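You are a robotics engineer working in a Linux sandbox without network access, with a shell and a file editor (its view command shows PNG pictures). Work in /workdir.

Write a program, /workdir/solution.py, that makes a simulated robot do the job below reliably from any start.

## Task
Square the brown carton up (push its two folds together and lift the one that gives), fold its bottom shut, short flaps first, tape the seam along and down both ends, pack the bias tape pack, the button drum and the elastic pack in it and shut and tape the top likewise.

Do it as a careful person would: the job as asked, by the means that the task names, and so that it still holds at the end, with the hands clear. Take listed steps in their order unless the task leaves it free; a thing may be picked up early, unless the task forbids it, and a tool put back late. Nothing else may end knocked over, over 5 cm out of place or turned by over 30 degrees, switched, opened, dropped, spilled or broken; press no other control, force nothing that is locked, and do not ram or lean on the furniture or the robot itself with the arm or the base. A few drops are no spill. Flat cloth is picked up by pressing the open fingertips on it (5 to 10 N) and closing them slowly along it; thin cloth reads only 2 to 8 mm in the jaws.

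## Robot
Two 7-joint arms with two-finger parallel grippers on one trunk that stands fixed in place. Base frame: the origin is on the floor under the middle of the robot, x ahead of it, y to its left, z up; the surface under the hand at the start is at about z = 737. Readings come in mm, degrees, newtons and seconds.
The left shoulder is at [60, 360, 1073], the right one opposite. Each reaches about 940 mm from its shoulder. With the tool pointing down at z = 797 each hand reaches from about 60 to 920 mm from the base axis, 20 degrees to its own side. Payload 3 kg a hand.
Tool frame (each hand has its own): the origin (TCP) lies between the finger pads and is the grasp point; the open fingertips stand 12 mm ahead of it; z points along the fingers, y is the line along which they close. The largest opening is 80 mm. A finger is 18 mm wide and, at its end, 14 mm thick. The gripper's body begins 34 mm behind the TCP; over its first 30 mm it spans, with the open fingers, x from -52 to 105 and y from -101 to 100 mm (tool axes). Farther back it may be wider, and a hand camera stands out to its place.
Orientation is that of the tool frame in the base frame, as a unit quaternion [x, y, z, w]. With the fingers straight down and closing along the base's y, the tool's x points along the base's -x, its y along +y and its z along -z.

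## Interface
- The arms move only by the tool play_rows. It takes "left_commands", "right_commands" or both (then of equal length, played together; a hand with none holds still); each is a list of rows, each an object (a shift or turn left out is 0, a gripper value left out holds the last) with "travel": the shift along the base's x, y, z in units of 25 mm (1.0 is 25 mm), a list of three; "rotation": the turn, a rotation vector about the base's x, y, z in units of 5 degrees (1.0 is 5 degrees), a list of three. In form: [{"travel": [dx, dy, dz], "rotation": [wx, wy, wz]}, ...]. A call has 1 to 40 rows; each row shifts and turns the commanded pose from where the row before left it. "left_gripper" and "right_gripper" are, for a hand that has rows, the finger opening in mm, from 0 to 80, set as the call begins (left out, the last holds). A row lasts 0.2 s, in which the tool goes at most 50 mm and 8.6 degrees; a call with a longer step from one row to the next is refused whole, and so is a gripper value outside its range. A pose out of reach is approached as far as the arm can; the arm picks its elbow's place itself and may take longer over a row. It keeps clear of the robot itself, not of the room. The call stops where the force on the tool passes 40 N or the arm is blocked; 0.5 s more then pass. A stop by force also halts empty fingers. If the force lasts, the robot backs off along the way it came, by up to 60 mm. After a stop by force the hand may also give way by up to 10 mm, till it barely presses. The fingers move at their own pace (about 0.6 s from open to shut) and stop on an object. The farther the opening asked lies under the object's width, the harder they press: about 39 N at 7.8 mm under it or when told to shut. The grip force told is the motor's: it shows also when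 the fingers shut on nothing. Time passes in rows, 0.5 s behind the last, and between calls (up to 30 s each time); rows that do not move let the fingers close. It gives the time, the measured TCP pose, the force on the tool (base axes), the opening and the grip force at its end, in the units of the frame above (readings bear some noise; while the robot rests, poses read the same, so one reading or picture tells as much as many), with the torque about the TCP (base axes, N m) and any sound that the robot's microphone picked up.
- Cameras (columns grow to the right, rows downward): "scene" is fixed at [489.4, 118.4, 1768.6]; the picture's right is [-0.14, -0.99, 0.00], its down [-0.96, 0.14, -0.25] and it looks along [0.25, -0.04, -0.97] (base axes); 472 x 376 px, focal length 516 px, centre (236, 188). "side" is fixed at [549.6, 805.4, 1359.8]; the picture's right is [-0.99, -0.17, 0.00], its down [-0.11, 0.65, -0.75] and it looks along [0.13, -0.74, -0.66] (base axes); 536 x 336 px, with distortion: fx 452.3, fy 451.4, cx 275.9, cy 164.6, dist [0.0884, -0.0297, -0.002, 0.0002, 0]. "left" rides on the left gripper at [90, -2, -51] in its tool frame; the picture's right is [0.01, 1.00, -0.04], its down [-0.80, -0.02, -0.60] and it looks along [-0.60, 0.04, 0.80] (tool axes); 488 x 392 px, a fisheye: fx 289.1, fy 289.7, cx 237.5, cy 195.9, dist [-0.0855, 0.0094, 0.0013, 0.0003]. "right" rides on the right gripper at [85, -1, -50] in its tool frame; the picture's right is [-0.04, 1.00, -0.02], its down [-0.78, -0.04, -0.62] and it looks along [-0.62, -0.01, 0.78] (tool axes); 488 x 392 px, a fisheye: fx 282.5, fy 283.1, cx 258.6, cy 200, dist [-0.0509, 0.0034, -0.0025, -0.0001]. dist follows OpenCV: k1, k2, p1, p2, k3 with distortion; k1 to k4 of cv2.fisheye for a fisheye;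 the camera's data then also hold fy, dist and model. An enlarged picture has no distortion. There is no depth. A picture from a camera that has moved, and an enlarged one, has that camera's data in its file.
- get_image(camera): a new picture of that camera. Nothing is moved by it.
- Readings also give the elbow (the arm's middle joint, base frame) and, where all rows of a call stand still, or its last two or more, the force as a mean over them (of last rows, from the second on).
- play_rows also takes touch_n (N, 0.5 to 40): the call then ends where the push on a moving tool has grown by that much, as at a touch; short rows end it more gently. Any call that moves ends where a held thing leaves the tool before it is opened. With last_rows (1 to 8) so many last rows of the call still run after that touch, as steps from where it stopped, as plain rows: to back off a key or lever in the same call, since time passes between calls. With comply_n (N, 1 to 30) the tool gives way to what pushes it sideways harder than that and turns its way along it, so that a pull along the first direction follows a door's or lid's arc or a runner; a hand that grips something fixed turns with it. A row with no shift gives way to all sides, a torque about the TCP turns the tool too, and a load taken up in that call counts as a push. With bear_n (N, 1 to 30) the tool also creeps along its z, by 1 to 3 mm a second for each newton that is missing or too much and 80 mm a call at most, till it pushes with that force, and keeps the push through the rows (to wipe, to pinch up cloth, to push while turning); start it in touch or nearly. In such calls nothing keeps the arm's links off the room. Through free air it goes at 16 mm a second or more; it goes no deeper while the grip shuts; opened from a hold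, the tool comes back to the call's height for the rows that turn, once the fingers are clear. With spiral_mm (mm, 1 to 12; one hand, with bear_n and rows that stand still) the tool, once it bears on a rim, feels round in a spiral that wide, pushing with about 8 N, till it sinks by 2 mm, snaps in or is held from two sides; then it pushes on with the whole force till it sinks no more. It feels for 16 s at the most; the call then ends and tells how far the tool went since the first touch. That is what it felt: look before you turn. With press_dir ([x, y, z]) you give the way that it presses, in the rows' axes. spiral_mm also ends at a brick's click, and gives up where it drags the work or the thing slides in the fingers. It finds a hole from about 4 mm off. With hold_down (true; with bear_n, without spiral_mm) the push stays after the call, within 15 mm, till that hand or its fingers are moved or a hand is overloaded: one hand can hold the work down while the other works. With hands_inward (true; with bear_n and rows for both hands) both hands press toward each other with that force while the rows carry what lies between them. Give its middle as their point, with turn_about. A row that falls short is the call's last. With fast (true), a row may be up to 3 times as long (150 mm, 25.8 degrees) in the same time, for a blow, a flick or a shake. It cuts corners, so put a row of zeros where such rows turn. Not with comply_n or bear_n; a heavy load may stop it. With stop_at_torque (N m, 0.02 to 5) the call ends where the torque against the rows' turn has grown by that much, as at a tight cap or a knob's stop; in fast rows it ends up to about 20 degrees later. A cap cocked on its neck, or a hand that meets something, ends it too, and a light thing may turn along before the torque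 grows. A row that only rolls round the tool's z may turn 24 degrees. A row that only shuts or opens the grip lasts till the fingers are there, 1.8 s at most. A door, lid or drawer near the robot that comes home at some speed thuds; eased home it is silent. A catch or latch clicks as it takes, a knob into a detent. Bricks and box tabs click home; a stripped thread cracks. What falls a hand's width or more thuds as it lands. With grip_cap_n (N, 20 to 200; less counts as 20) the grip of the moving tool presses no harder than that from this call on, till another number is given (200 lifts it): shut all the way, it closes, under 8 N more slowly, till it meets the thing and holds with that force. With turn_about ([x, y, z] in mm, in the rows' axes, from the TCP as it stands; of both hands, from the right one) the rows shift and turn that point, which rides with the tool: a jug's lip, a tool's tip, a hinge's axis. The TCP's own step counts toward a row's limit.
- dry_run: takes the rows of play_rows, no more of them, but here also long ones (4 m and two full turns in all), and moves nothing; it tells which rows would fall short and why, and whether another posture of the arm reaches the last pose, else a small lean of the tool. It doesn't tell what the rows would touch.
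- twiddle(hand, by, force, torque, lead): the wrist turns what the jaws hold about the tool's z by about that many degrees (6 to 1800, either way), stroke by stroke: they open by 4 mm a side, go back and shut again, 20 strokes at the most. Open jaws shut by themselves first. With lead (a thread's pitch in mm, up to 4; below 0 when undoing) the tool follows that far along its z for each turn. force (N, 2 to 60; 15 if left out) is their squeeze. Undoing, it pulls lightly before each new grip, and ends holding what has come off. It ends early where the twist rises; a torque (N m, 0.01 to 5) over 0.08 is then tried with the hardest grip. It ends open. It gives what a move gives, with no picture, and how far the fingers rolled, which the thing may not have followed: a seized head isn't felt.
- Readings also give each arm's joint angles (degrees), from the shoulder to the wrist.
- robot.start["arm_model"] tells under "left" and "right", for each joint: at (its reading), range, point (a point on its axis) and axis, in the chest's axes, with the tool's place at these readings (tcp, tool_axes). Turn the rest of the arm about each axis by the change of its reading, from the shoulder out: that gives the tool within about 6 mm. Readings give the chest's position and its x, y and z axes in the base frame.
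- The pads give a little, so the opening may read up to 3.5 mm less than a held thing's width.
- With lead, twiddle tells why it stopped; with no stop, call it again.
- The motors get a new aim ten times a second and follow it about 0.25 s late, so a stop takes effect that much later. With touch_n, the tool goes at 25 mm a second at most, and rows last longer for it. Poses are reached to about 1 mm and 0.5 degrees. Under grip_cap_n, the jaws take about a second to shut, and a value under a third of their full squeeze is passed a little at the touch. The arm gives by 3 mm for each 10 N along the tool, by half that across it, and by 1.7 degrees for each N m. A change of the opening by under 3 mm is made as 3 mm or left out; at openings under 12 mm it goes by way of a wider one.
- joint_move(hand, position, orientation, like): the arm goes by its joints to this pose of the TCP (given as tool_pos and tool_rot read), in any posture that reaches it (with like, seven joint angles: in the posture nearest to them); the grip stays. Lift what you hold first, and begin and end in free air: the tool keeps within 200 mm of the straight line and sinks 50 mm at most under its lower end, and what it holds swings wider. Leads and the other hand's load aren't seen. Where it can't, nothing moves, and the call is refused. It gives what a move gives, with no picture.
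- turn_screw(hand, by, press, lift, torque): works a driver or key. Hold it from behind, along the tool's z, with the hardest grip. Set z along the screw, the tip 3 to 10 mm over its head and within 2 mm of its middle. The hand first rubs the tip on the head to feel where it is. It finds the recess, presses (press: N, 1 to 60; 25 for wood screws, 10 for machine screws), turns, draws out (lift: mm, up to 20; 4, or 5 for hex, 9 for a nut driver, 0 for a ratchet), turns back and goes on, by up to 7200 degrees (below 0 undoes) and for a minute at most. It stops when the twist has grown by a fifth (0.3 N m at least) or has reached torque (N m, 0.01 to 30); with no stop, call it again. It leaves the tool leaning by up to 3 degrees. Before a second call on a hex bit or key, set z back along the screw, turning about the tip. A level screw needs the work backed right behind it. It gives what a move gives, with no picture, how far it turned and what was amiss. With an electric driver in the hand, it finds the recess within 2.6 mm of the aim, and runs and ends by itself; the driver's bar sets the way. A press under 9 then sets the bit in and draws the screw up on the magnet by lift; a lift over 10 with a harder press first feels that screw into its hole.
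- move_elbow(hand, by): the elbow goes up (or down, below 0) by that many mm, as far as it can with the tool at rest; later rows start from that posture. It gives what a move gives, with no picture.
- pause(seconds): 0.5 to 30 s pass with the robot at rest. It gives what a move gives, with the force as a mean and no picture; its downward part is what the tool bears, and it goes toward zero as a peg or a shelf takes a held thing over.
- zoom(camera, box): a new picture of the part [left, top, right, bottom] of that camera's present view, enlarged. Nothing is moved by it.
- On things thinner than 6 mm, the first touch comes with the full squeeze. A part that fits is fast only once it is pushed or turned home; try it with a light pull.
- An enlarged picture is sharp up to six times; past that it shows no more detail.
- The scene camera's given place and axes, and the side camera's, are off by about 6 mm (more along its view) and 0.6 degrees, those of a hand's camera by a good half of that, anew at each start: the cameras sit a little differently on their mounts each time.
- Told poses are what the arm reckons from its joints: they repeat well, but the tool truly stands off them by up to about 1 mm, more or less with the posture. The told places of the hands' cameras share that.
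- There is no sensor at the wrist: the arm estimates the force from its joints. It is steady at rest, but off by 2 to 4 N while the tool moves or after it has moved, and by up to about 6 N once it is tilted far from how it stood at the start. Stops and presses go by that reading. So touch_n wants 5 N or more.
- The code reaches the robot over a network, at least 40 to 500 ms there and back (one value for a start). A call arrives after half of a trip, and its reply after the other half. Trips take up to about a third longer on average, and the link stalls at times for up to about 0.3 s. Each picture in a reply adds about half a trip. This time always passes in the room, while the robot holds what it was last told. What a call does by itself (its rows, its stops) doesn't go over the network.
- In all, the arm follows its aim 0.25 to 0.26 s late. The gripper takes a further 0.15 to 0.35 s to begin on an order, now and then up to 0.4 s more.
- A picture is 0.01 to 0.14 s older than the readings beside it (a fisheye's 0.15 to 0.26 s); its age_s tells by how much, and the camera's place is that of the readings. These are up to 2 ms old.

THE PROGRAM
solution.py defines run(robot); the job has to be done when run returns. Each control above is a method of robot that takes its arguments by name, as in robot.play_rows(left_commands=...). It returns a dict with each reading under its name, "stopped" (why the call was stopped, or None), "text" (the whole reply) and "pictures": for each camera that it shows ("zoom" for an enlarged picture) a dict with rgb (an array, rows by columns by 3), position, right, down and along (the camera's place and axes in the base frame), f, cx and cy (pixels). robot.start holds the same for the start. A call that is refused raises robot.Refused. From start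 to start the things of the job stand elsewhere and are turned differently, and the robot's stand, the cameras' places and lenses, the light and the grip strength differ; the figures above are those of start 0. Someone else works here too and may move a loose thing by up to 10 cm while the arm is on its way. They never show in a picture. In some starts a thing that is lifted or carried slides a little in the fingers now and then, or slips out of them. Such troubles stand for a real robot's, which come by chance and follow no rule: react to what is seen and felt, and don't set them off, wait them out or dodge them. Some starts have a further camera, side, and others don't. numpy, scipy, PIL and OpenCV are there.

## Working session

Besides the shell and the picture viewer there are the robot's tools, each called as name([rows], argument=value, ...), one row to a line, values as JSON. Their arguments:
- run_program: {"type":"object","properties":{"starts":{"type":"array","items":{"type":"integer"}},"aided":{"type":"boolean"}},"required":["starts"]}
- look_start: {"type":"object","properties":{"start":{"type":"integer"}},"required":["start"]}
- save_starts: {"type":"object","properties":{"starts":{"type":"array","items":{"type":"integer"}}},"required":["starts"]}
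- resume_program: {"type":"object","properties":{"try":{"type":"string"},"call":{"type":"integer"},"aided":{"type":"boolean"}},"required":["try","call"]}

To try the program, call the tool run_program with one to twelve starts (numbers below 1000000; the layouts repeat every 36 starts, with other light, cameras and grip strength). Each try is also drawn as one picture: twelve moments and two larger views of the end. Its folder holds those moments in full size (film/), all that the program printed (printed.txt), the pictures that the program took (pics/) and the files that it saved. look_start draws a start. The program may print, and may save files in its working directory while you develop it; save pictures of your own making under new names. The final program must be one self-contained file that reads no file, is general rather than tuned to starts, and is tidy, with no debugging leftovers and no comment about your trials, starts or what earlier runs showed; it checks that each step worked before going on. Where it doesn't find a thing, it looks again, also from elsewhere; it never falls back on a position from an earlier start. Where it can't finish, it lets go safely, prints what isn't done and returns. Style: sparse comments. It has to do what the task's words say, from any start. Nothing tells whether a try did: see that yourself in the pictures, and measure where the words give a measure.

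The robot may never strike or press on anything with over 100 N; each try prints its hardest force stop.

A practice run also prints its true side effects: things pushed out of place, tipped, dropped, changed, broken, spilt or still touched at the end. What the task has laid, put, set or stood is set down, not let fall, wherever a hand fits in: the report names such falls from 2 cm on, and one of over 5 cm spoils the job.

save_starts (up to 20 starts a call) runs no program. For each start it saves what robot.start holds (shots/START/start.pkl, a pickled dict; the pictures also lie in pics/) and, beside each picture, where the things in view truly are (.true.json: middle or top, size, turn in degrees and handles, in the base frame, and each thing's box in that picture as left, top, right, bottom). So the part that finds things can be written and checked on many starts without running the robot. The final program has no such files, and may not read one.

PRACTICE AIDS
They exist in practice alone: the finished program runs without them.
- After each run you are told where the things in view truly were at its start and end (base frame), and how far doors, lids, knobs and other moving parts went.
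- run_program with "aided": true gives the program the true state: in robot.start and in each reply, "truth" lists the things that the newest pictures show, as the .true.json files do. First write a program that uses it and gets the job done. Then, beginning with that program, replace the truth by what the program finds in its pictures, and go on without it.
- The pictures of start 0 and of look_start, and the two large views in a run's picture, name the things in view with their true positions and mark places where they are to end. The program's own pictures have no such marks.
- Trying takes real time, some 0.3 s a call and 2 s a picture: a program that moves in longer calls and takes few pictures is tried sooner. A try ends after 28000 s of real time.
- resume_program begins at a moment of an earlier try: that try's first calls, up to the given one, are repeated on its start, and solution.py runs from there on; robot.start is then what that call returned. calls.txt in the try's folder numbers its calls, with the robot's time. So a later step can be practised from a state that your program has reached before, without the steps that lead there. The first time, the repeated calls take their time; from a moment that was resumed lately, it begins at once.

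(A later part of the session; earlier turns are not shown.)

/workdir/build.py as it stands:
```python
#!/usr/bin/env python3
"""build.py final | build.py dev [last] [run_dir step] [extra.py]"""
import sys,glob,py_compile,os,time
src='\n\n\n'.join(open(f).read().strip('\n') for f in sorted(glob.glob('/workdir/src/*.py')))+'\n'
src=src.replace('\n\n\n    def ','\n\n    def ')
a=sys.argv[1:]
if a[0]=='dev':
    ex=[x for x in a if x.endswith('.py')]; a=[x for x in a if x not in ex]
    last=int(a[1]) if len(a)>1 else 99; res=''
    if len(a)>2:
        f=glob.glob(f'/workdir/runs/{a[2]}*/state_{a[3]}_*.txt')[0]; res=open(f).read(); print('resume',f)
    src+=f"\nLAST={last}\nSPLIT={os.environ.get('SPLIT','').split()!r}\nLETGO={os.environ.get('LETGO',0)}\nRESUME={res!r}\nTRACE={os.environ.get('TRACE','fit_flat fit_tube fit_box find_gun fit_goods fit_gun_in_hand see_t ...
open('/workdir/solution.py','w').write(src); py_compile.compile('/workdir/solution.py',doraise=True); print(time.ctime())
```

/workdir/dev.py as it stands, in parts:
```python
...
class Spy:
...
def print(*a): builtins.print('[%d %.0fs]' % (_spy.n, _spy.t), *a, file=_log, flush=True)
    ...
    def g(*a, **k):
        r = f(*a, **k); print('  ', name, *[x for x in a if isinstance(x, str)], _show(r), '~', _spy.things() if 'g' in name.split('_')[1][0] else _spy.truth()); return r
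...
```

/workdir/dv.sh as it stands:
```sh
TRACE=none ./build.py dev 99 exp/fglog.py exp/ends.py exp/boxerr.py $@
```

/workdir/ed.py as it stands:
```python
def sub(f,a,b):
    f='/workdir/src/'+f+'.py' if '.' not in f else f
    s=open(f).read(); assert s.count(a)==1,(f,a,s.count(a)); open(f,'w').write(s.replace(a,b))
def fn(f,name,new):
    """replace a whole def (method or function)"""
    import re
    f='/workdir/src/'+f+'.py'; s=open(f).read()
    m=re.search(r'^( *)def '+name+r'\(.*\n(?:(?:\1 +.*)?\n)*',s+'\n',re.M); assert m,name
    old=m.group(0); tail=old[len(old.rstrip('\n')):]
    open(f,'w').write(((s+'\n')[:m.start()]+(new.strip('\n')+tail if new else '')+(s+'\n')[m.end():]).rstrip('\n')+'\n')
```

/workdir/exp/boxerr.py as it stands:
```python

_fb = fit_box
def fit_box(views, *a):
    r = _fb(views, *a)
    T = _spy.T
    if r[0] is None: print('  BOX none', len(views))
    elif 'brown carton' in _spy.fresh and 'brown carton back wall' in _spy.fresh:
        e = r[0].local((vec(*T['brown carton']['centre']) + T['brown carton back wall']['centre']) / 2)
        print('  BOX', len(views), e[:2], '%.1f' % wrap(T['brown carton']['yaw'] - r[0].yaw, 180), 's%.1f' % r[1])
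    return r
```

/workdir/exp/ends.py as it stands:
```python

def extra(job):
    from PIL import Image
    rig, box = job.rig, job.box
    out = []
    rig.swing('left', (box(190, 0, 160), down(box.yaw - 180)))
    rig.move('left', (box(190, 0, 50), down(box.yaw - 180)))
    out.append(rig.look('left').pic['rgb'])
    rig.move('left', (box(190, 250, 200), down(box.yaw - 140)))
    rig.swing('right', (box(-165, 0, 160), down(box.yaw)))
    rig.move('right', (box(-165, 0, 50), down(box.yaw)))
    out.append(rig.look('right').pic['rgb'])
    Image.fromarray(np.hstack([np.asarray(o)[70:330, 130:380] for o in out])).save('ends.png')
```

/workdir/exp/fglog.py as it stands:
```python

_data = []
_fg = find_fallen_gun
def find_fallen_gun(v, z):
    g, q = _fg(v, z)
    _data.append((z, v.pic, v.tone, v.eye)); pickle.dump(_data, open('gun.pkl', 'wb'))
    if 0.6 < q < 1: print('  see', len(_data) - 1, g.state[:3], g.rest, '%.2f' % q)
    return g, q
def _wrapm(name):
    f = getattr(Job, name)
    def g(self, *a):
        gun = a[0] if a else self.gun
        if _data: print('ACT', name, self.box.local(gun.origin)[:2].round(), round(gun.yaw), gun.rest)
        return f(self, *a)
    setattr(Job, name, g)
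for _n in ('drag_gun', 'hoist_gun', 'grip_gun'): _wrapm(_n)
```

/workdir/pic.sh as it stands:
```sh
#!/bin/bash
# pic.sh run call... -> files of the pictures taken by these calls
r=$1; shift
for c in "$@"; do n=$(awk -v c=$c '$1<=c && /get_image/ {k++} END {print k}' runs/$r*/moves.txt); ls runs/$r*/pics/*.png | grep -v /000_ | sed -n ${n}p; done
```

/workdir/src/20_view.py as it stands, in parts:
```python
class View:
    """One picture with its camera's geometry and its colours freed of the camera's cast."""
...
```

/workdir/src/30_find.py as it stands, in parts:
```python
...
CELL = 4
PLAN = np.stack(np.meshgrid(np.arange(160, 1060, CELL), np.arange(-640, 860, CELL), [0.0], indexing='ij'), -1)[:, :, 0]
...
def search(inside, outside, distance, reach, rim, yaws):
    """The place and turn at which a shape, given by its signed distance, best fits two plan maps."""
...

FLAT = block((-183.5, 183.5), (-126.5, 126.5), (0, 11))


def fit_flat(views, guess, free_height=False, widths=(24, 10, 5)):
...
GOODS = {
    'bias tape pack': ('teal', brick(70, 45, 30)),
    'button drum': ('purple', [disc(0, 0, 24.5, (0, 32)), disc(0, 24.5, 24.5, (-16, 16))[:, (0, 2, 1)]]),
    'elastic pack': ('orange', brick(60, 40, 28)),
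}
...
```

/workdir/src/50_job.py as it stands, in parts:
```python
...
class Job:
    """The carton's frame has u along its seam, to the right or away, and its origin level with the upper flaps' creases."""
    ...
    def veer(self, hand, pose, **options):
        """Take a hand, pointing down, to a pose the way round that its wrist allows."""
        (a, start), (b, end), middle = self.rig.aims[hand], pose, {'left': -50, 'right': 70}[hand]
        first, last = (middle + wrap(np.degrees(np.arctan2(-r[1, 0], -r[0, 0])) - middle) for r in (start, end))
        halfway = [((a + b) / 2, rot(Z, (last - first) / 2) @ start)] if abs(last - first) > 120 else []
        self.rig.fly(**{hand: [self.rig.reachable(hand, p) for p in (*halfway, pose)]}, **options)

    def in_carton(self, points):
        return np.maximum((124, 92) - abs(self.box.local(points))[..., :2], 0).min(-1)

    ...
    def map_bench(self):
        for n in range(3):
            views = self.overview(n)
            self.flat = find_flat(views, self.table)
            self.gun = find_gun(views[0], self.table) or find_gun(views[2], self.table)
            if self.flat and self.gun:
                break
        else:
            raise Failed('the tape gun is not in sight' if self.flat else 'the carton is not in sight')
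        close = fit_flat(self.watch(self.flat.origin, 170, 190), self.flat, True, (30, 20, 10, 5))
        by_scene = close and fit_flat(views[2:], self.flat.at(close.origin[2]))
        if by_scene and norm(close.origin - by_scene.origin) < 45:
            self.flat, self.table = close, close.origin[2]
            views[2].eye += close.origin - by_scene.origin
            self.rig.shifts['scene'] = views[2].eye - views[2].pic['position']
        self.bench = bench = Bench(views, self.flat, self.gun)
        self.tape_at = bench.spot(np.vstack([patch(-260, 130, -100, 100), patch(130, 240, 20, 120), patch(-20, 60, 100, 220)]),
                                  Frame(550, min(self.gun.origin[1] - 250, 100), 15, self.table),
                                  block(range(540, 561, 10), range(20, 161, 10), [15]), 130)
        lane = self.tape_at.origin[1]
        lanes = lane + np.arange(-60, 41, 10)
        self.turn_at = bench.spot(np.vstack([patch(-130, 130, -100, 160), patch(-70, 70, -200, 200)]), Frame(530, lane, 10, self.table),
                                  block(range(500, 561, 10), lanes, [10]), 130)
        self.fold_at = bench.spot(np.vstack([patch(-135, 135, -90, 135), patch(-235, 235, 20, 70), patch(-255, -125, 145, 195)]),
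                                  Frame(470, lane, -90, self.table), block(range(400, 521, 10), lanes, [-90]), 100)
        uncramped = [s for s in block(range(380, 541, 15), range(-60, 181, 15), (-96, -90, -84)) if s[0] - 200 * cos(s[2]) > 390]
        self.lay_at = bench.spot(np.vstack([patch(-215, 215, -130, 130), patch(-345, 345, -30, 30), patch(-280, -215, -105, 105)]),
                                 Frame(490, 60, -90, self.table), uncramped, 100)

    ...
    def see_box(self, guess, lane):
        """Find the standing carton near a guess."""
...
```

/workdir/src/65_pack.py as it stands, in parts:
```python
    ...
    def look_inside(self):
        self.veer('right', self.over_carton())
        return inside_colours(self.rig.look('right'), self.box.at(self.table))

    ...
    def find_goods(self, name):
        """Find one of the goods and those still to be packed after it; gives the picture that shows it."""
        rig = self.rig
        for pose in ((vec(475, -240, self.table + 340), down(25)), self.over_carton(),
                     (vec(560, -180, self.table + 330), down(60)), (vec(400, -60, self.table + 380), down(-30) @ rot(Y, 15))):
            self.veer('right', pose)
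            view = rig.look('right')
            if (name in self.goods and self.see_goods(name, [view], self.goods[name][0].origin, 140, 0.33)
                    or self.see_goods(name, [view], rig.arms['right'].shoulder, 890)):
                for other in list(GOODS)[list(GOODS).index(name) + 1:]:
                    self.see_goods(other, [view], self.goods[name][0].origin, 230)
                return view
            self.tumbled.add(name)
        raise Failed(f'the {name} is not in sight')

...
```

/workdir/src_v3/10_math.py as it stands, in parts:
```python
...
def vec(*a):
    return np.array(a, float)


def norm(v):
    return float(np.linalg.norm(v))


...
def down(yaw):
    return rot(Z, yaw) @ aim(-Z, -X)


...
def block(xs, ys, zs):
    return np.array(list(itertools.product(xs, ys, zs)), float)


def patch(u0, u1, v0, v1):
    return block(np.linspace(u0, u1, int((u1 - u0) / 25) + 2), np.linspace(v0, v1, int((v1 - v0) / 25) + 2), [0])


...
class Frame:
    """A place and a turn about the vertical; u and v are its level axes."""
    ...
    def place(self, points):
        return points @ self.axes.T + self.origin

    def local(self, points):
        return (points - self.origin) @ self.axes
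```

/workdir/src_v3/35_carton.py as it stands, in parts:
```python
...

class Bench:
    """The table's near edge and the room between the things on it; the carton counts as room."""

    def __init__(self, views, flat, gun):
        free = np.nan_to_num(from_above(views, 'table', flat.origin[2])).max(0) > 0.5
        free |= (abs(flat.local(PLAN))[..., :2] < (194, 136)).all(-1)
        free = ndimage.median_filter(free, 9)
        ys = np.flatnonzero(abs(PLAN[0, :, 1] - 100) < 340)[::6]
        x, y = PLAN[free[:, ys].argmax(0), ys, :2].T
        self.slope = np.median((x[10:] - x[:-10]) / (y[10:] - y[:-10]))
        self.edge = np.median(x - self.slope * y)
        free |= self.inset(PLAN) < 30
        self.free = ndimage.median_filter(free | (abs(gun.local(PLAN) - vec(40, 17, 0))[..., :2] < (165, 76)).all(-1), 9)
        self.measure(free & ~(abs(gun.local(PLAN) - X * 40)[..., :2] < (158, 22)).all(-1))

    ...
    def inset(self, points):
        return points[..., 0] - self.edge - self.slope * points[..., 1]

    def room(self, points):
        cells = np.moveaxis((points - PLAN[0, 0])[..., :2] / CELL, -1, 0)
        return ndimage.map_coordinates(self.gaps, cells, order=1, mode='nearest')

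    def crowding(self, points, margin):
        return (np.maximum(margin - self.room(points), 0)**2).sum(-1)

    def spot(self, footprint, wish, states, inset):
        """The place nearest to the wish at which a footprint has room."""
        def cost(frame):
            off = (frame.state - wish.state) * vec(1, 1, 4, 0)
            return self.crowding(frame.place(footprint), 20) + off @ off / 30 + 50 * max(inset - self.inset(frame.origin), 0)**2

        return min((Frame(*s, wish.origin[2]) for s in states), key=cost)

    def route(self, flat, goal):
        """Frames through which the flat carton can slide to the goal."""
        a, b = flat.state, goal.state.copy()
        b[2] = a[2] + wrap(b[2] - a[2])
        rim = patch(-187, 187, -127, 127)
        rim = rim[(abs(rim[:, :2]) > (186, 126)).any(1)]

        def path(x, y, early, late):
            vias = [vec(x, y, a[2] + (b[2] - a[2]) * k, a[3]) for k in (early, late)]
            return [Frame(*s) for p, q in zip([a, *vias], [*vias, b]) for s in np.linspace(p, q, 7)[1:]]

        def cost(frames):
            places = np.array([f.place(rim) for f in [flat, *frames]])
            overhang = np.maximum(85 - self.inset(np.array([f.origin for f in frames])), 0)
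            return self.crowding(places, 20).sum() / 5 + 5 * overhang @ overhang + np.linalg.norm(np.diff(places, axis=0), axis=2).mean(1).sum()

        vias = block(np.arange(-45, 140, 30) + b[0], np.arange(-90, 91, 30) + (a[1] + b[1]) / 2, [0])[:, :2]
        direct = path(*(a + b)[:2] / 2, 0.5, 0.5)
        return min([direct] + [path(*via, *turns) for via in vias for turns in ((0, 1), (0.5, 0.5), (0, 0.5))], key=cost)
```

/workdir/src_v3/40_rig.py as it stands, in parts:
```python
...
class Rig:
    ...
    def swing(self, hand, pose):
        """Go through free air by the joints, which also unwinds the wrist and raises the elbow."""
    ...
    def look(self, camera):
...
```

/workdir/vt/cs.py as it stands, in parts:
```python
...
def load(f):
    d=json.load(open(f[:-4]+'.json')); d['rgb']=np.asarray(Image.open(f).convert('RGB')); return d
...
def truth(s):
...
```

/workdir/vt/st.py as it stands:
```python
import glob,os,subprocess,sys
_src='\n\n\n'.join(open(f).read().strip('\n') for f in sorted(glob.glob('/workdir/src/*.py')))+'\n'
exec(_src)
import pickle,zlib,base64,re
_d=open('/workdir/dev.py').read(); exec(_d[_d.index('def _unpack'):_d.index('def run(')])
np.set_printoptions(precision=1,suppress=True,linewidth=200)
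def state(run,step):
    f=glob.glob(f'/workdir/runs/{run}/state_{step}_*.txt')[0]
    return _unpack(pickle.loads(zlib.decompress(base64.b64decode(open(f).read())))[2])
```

View /workdir/m.png

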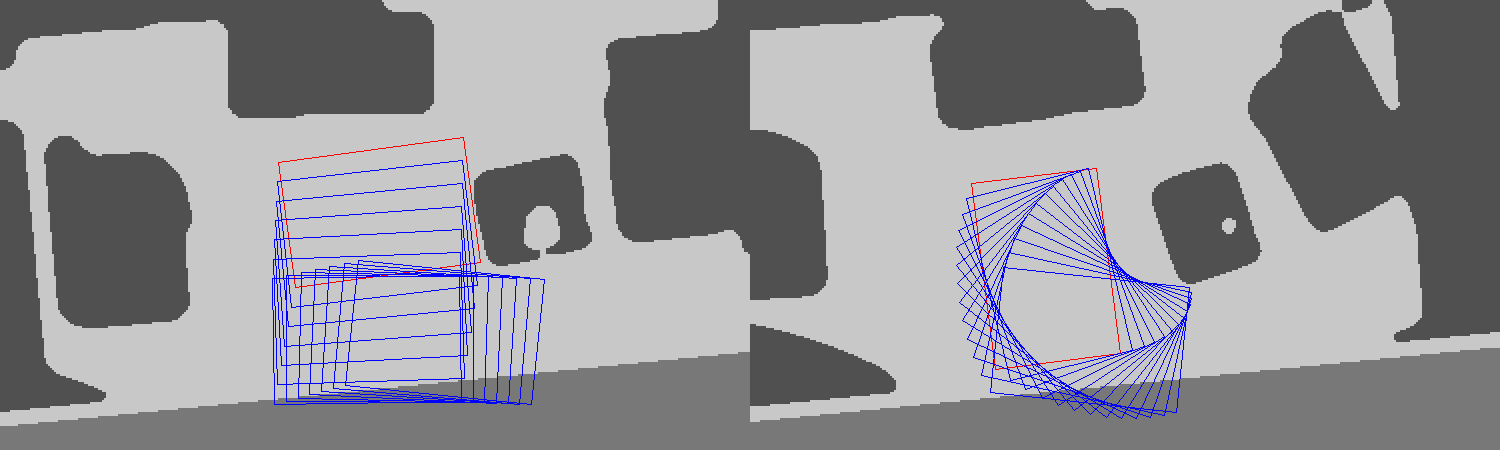

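```bash
cd /workdir && cat vt/lay.py; sed -n 1,30p vt/cs.py; ls shots | tr '\n' ' '; python3 - <<'E'
import json,glob
for t in json.load(open(glob.glob('/workdir/shots/81/pics/*scene.true.json')[0])):
    if isinstance(t,dict) and 'board' in t['name']: print(t)
E
sed -n 25,36p src/30_find.py
```

```text
import glob,re,numpy as np
seen={}
for f in sorted(glob.glob('runs/0[789]*/log.txt')):
    t=open(f).read()
    m=re.search(r'done 0 .*?\(([-\d.,]+)\) \(([-\d.,]+)\) \(([-\d.,]+)\)',t)
    if not m: continue
    x,y,a,z=map(float,m.group(1).split(','))
    j3=0;j4=0
    for l in open(f.replace('log.txt','moves.txt')):
        if ' open_tube ' in l and '#' in l:
            q=list(map(float,l.split('#')[1].split()[0].split(',')));j3=max(j3,abs(q[2]));j4=max(j4,q[3])
    seen[f.split('/')[1]]=(round(x-200*np.cos(np.radians(a))),round(y-200*np.sin(np.radians(a))),x,y,a,j3,j4,m.group(2))
for k,v in sorted(seen.items(),key=lambda kv:kv[1])[:22]: print(k,v)
print(len(seen))
import sys, glob, json, re, os
import numpy as np
from PIL import Image
src=''.join(open(f).read()+'\n' for f in sorted(glob.glob('/workdir/src/[123]*.py')))
exec(src)
def load(f):
    d=json.load(open(f[:-4]+'.json')); d['rgb']=np.asarray(Image.open(f).convert('RGB')); return d
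def dirs():
    D={}
    for d in sorted(glob.glob('runs/*_start*'))+glob.glob('shots/*'):
        if os.path.exists(d+'/pics/000_scene.png'): D[int(re.search(r'(\d+)$',d).group(1))]=d
    return dict(sorted(D.items()))
def truth(s):
    T={}
    d=f'shots/{s}' if os.path.exists(f'shots/{s}') else f'shots/{s%36}'
    for f in glob.glob(d+'/pics/*.true.json'):
        for t in json.load(open(f))['things']: T[t['name']]=t
    i=T['brown carton inside']; z=i['top'][2]-79
    f=Frame(*i['top'][:2],i['yaw'],z)
    T['flat']=Frame(*f(75,44.5,0)[:2],i['yaw'],z); T['z']=z
    return T
def ab(v):
    rgb = cv2.GaussianBlur(np.asarray(v.pic['rgb'], np.float32), (0, 0), 0.7) + 8
    hue = np.log(rgb[..., :2] / rgb[..., 1:])
    v.maps['a'],v.maps['b']=np.moveaxis((hue - v.tone[0]) * v.tone[1], -1, 0); v.maps['L']=rgb.max(2)-8
if __name__=='__main__':
    R=[]
    for s,d in dirs().items():
        try: T=truth(s)
        except KeyError: continue
0 1 10 100 101 102 103 104 105 106 107 108 11 110 111 112 113 114 115 12 13 14 15 16 17 18 19 2 20 21 22 23 24 25 26 27 28 29 3 30 31 32 33 34 35 4 5 6 7 75 76 77 78 79 8 80 81 82 83 84 85 86 88 89 9 90 91 92 93 94 95 96 97 98 99 CELL = 4
PLAN = np.stack(np.meshgrid(np.arange(160, 1060, CELL), np.arange(-640, 860, CELL), [0.0], indexing='ij'), -1)[:, :, 0]


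def from_above(views, kind, z):
    """A colour as each view shows it on the level z; nan where the view has nothing."""
    return np.array([v.read(kind, PLAN + Z * z) for v in views], np.float32)


def blend(maps):
    return np.nansum(maps, 0) / np.maximum(np.isfinite(maps).sum(0), 1).astype(np.float32)
```

save_starts(starts=[116,117,118,119])

```text
shots/116: start.pkl, pics/000_scene.true.json, pics/000_right.true.json, pics/000_left.true.json, pics/000_side.true.json
shots/117: start.pkl, pics/000_scene.true.json, pics/000_right.true.json, pics/000_left.true.json, pics/000_side.true.json
shots/118: start.pkl, pics/000_scene.true.json, pics/000_right.true.json, pics/000_left.true.json, pics/000_side.true.json
shots/119: start.pkl, pics/000_scene.true.json, pics/000_right.true.json, pics/000_left.true.json, pics/000_side.true.json
```

```bash
cd /workdir && cat > vt/rt2.py <<'E'
from st import *
import cs, json
def cases():
    D={}
    for d in sorted(glob.glob('/workdir/runs/09[2-9]_*')+glob.glob('/workdir/runs/1*')):
        s=int(re.search(r'(\d+)$',d).group(1))
        if os.path.exists(f'shots/{s}') and glob.glob(d+'/state_1_*'): D[s]=os.path.basename(d)
    return dict(sorted(D.items()))
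def remap(run):
    j=state(run,1); n=int(re.search(r'_(\d+).txt',glob.glob(f'runs/{run}/state_1_*')[0]).group(1))
    fs=subprocess.run(['./pic.sh',run,*map(str,(n-6,n-5,n-4))],capture_output=True,text=True).stdout.split()
    views=[View(cs.load(f),j.rig.tones[c]) for f,c in zip(fs,('left','right','scene'))]
    for v,c,r in zip(views,('left','right','scene'),(down(-25),down(25),np.eye(3))): v.eye+=r@j.rig.shifts[c]
    return j,views
def gap(f,t):
    b=Frame(*t['centre'][:2],t['yaw'],0); h=np.array(t['size'][:2])/2
    def sd(P,F,h): d=abs(F.local(P))[:,:2]-h; return (np.linalg.norm(np.maximum(d,0),axis=1)+np.minimum(d.max(1),0)).min()
    return min(sd(f.place(block((-183.5,183.5),(-126.5,126.5),[0])),b,h),sd(b.place(block((-h[0],h[0]),(-h[1],h[1]),[0])),f,vec(183.5,126.5)))
if __name__=='__main__':
    for s,run in cases().items():
        j,views=remap(run); T=cs.truth(s)
        if 'order board' not in T: continue
        t=T['order board']; j.plan_places(views); b=j.bench
        r=b.route(j.flat,j.lay_at); g=[gap(f,t) for f in r]
        h=np.array(t['size'][:2])/2; cor=b.room(Frame(*t['centre'][:2],t['yaw'],0).place(block((-h[0],h[0]),(-h[1],h[1]),[0])))
        if min(g[3:])<35 or len(sys.argv)>1: print(s,j.lay_at.state[:3],'gap0 %.0f'%gap(j.flat,t),[int(min(g[i:i+3])) for i in range(0,18,3)],'corners',cor.round(),'inset %.0f'%min(b.inset(f.origin) for f in r))
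    print(t['size'])
E
cat > /tmp/e.py <<'E'
from ed import *
sub('50_job','''        self.bench = bench = Bench(views, self.flat, self.gun)
''','''        self.plan_places(views)

    def plan_places(self, views):
        """Choose where the carton is squared, folded, taped and turned, with room for the hands around it."""
        self.bench = bench = Bench(views, self.flat, self.gun)
''')
E
PYTHONPATH=$PYTHONPATH:. python3 /tmp/e.py; PYTHONPATH=$PYTHONPATH:vt python3 vt/rt2.py
```

```text
75 [470.  60. -96.] gap0 81 [51, 23, 23, 23, 11, 17] corners [12.  9. 10.  8.] inset 117
77 [485.  60. -90.] gap0 38 [37, 25, 25, 25, 8, 28] corners [12.  8. 14.  6.] inset 104
78 [425.  75. -96.] gap0 12 [19, 40, 58, 58, 22, 20] corners [11.  6. 13.  8.] inset 136
79 [485.  60. -90.] gap0 6 [8, 19, 30, 30, 12, 23] corners [13.  8. 11. 11.] inset 101
80 [380. 180. -96.] gap0 96 [99, 71, 71, 71, 30, -8] corners [12. 11. 12. 11.] inset 99
81 [395. -30. -96.] gap0 8 [12, 34, 45, 39, 9, 4] corners [ 8.  6. 11. 11.] inset 100
85 [485.  60. -90.] gap0 122 [93, 66, 66, 66, 44, 24] corners [13. 13.  9.  5.] inset 158
86 [410.  60. -96.] gap0 39 [30, 26, 26, 26, 24, 24] corners [ 8. 10. 11. 12.] inset 165
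88 [470. 165. -96.] gap0 23 [16, 20, 32, 32, 18, 11] corners [ 8. 13.  5. 11.] inset 99
89 [380. 180. -96.] gap0 48 [76, 129, 159, 159, 66, -33] corners [ 8. 10.  9. 12.] inset 105
90 [455. 105. -90.] gap0 115 [84, 43, 43, 43, 19, 31] corners [11.  7. 10.  7.] inset 191
91 [425.  60. -96.] gap0 28 [25, 24, 29, 29, 17, 17] corners [11.  4. 11. 10.] inset 130
92 [455.  60. -96.] gap0 65 [37, 12, 12, 12, 10, 13] corners [16.  7. 11.  9.] inset 144
93 [470. 180. -90.] gap0 5 [11, 28, 45, 45, 36, 27] corners [ 7. 13. 10. 14.] inset 110
94 [485.  45. -90.] gap0 72 [48, 23, 23, 23, 5, 11] corners [ 6. 12. 11. 16.] inset 167
97 [380.   0. -96.] gap0 75 [60, 46, 46, 46, 29, 14] corners [ 9.  7. 11.  7.] inset 110
99 [470.  60. -90.] gap0 170 [112, 63, 63, 63, 37, 25] corners [10. 11. 10. 10.] inset 107
100 [425.  75. -96.] gap0 133 [133, 92, 92, 92, 40, 6] corners [ 7.  5. 10. 12.] inset 160
101 [440.  60. -96.] gap0 50 [32, 26, 26, 26, 26, 16] corners [12.  9. 10. 12.] inset 158
103 [470.  75. -96.] gap0 53 [45, 29, 29, 29, 7, 2] corners [11.  4. 16.  5.] inset 108
104 [455.  60. -96.] gap0 69 [46, 17, 17, 17, 12, 21] corners [10. 13. 11. 14.] inset 99
107 [380.  60. -96.] gap0 11 [10, 14, 22, 22, 17, 16] corners [11.  6.  7.  8.] inset 123
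108 [485.  60. -96.] gap0 77 [39, 12, 16, 16, 17, 22] corners [10.  8. 13. 10.] inset 118
110 [440.  60. -96.] gap0 175 [127, 82, 82, 82, 48, 28] corners [ 9.  7. 11.  7.] inset 145
111 [470.  60. -96.] gap0 80 [50, 22, 22, 22, 11, 18] corners [12.  9.  6.  6.] inset 116
113 [485.  60. -90.] gap0 37 [37, 25, 25, 25, 8, 28] corners [12.  5. 14.  6.] inset 104
114 [425.  75. -96.] gap0 10 [18, 42, 57, 57, 7, 11] corners [11.  8. 11.  5.] inset 135
115 [485.  60. -90.] gap0 5 [7, 19, 30, 30, 11, 23] corners [15.  2. 12.  8.] inset 101
116 [380. 180. -96.] gap0 94 [99, 71, 71, 71, 30, -8] corners [13. 13. 13. 11.] inset 98
117 [395. -30. -96.] gap0 6 [11, 33, 44, 38, 9, 4] corners [11. 11. 12. 15.] inset 100
118 [440.  75. -96.] gap0 20 [23, 34, 41, 41, 45, 56] corners [12.  6. 11.  8.] inset 156
119 [485.  60. -90.] gap0 23 [26, 35, 41, 41, 15, 67] corners [12. 16. 15. 14.] inset 131
[177.0, 205.0, 12.0]
```

```bash
cd /workdir && cat > /tmp/e.py <<'E'
from ed import *
sub('35_carton','''        free = ndimage.median_filter(free, 9)
        ys''','''        free = cleaned(free)
        ys''')
sub('35_carton','''ndimage.median_filter(free | (abs(gun.local(PLAN) - vec(40, 17, 0))[..., :2] < (165, 76)).all(-1), 9)''','''cleaned(free | (abs(gun.local(PLAN) - vec(40, 17, 0))[..., :2] < (165, 76)).all(-1))''')
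sub('35_carton','''class Bench:''','''def cleaned(free):
    """A map of free room without its specks; the things in it keep their corners."""
    coarse = ndimage.median_filter(free, 9)
    return coarse & (ndimage.median_filter(free, 3) | ndimage.minimum_filter(coarse, 7))


class Bench:''')
E
PYTHONPATH=$PYTHONPATH:. python3 /tmp/e.py; cat > vt/rt.py <<'E'
from rt2 import *
from PIL import Image
tiles=[]; C=cases()
for s in map(int,sys.argv[1:]):
    j,views=remap(C[s]); j.plan_places(views); b=j.bench
    route=b.route(j.flat,j.lay_at)
    im=np.dstack([(b.gaps>0)*120+(b.inset(PLAN)>0)*80]*3).astype('u1'); im=cv2.resize(im,None,fx=1.5,fy=1.5,interpolation=0)
    px=lambda p: tuple(int(x) for x in ((p[:2]-PLAN[0,0,:2])/CELL*1.5)[::-1])
    def rect(f,a,c,col):
        c=[f(*p,0) for p in ((-a,-c),(a,-c),(a,c),(-a,c))]
        for a,bb in zip(c,c[1:]+c[:1]): cv2.line(im,px(a),px(bb),col)
    for f in [j.flat]+route[2::3]: rect(f,184,126,(255,0,0) if f is j.flat else (0,0,255))
    t=cs.truth(s)['order board']; rect(Frame(*t['centre'][:2],t['yaw'],0),t['size'][0]/2,t['size'][1]/2,(0,255,0))
    tiles.append(im[::-1,::-1])
Image.fromarray(np.vstack([np.hstack(tiles[i:i+3]) for i in range(0,len(tiles),3)])).save('/workdir/m.png')
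E
PYTHONPATH=$PYTHONPATH:vt python3 vt/rt.py 89 116 117 103 94 92
```

```text
(no output)
```

View /workdir/m.png

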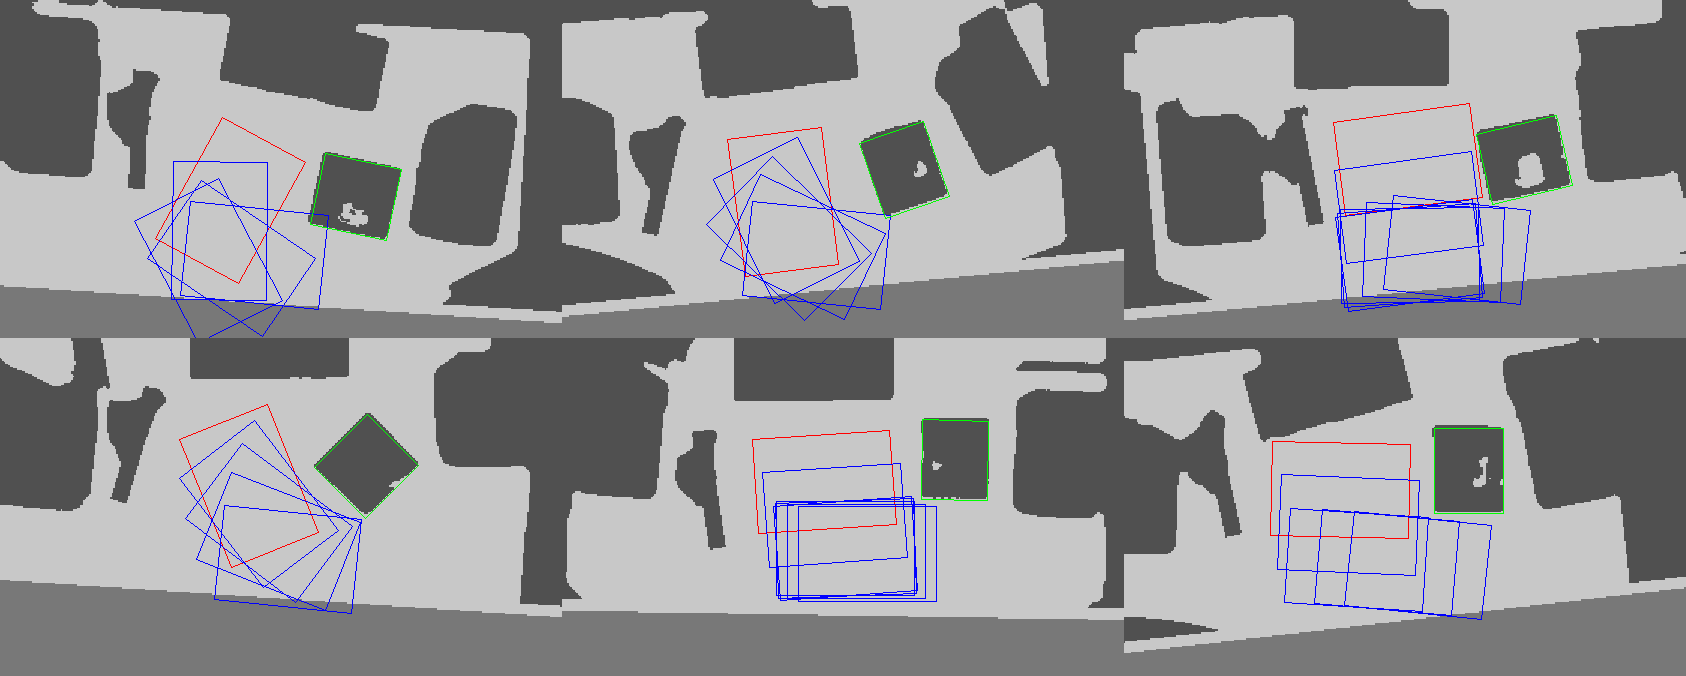

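```bash
cd /workdir && cat > /tmp/e.py <<'E'
from ed import *
sub('35_carton','''        rim = patch(-187, 187, -127, 127)
        rim = rim[(abs(rim[:, :2]) > (186, 126)).any(1)]
''','')
sub('35_carton','f.place(rim) for f','f.place(FLAT_RIM) for f')
sub('35_carton','np.maximum(85 - self.inset','np.maximum(75 - self.inset')
sub('35_carton','self.crowding(places, 20).sum() / 5','self.crowding(places, 26).sum() / 8')
sub('30_find','''FLAT = block((-183.5, 183.5), (-126.5, 126.5), (0, 11))
''','''FLAT = block((-183.5, 183.5), (-126.5, 126.5), (0, 11))
FLAT_RIM = np.vstack([block(np.linspace(-184, 184, 30), (-127, 127), [0]), block((-184, 184), np.linspace(-127, 127, 20), [0])])
''')
sub('50_job','range(-60, 181, 15)','range(-60, 241, 15)')
sub('50_job','''        self.lay_at = bench.spot(np.vstack([patch(-215, 215, -130, 130), patch(-345, 345, -30, 30), patch(-280, -215, -105, 105)]),
                                 Frame(490, 60, -90, self.table), uncramped, 100)''','''        hands = patch(-215, 215, -130, 130), patch(-345, 345, -30, 30), patch(-280, -215, -105, 105)
        self.lay_at = bench.spot(np.vstack([FLAT_RIM * 1.06, *hands]), Frame(490, 60, -90, self.table), uncramped, 85)''')
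E
PYTHONPATH=$PYTHONPATH:. python3 /tmp/e.py; sed -i "s/,'corners',cor.round()//" vt/rt2.py; PYTHONPATH=$PYTHONPATH:vt python3 vt/rt2.py
```

```text
75 [470.  60. -96.] gap0 81 [52, 34, 38, 38, 29, 25] inset 117
77 [485.  60. -90.] gap0 38 [40, 30, 30, 30, 25, 38] inset 104
78 [410.  60. -96.] gap0 12 [18, 37, 48, 47, 17, 25] inset 122
79 [485.  60. -90.] gap0 6 [8, 19, 30, 30, 12, 23] inset 101
80 [395. 240. -90.] gap0 96 [102, 59, 59, 59, 31, 31] inset 120
81 [380.   0. -96.] gap0 8 [13, 38, 58, 58, 25, 22] inset 87
85 [485.  60. -90.] gap0 122 [93, 66, 66, 66, 44, 24] inset 158
86 [410.  75. -96.] gap0 39 [32, 29, 29, 29, 27, 26] inset 164
88 [455. 165. -96.] gap0 23 [25, 36, 48, 48, 22, 22] inset 84
89 [395. 240. -90.] gap0 48 [78, 127, 149, 149, 57, 20] inset 120
91 [425.  75. -96.] gap0 28 [28, 30, 35, 35, 19, 19] inset 129
92 [440.  60. -90.] gap0 65 [40, 24, 45, 45, 34, 25] inset 129
94 [470.  45. -90.] gap0 72 [49, 26, 26, 26, 19, 26] inset 152
97 [395.   0. -90.] gap0 75 [74, 72, 72, 72, 22, 15] inset 125
99 [485.  60. -96.] gap0 170 [117, 74, 74, 74, 44, 28] inset 122
100 [410.  75. -96.] gap0 133 [132, 85, 85, 85, 43, 21] inset 144
101 [425.  60. -96.] gap0 50 [35, 32, 33, 33, 34, 31] inset 143
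103 [455.  60. -96.] gap0 53 [46, 35, 35, 35, 17, 14] inset 94
104 [455.  60. -96.] gap0 69 [55, 45, 45, 45, 19, 22] inset 100
106 [440. 105. -96.] gap0 1 [12, 49, 76, 76, 26, 14] inset 92
107 [380.  90. -96.] gap0 11 [18, 46, 67, 67, 40, 19] inset 126
108 [485.  75. -96.] gap0 77 [57, 40, 40, 40, 24, 26] inset 117
110 [440.  60. -96.] gap0 175 [127, 82, 82, 82, 48, 28] inset 145
111 [470.  60. -96.] gap0 80 [51, 33, 39, 39, 29, 25] inset 116
113 [485.  60. -90.] gap0 37 [39, 30, 30, 30, 25, 38] inset 104
114 [425.  90. -96.] gap0 10 [18, 45, 64, 64, 24, 23] inset 133
115 [485.  60. -90.] gap0 5 [7, 19, 30, 30, 11, 23] inset 101
116 [395. 240. -90.] gap0 94 [102, 59, 59, 59, 31, 32] inset 119
117 [380.  30. -96.] gap0 6 [11, 35, 47, 44, 26, 25] inset 85
119 [485.  60. -90.] gap0 23 [26, 36, 44, 44, 32, 77] inset 131
[177.0, 205.0, 12.0]
```

```bash
cd /workdir && cat > /tmp/e.py <<'E'
from ed import *
sub('65_pack','''            self.veer('right', pose)
            view = rig.look('right')''','''            rig.swing('right', pose)
            view = rig.look('right')''')
E
PYTHONPATH=$PYTHONPATH:. python3 /tmp/e.py; cat > exp/inside.py <<'E'

_pk = Job.pack
def _pack2(self, name):
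    _pk(self, name)
    if name == 'elastic pack':
        now = self.look_inside()
        print('INSIDE', *['%.2f%s' % (ndimage.uniform_filter(now[n] - ndimage.maximum_filter(self.empty[n], 3), 8).max(), '+' if self.in_carton(vec(*_spy.T[n]['centre'])) > 12 else '-') for n in GOODS])
        self.see_box(self.box, 0)
Job.pack = _pack2
E
LETGO=1 bash dv.sh exp/inside.py
```

```text
Tue Jan  5 01:27:05 2027
```

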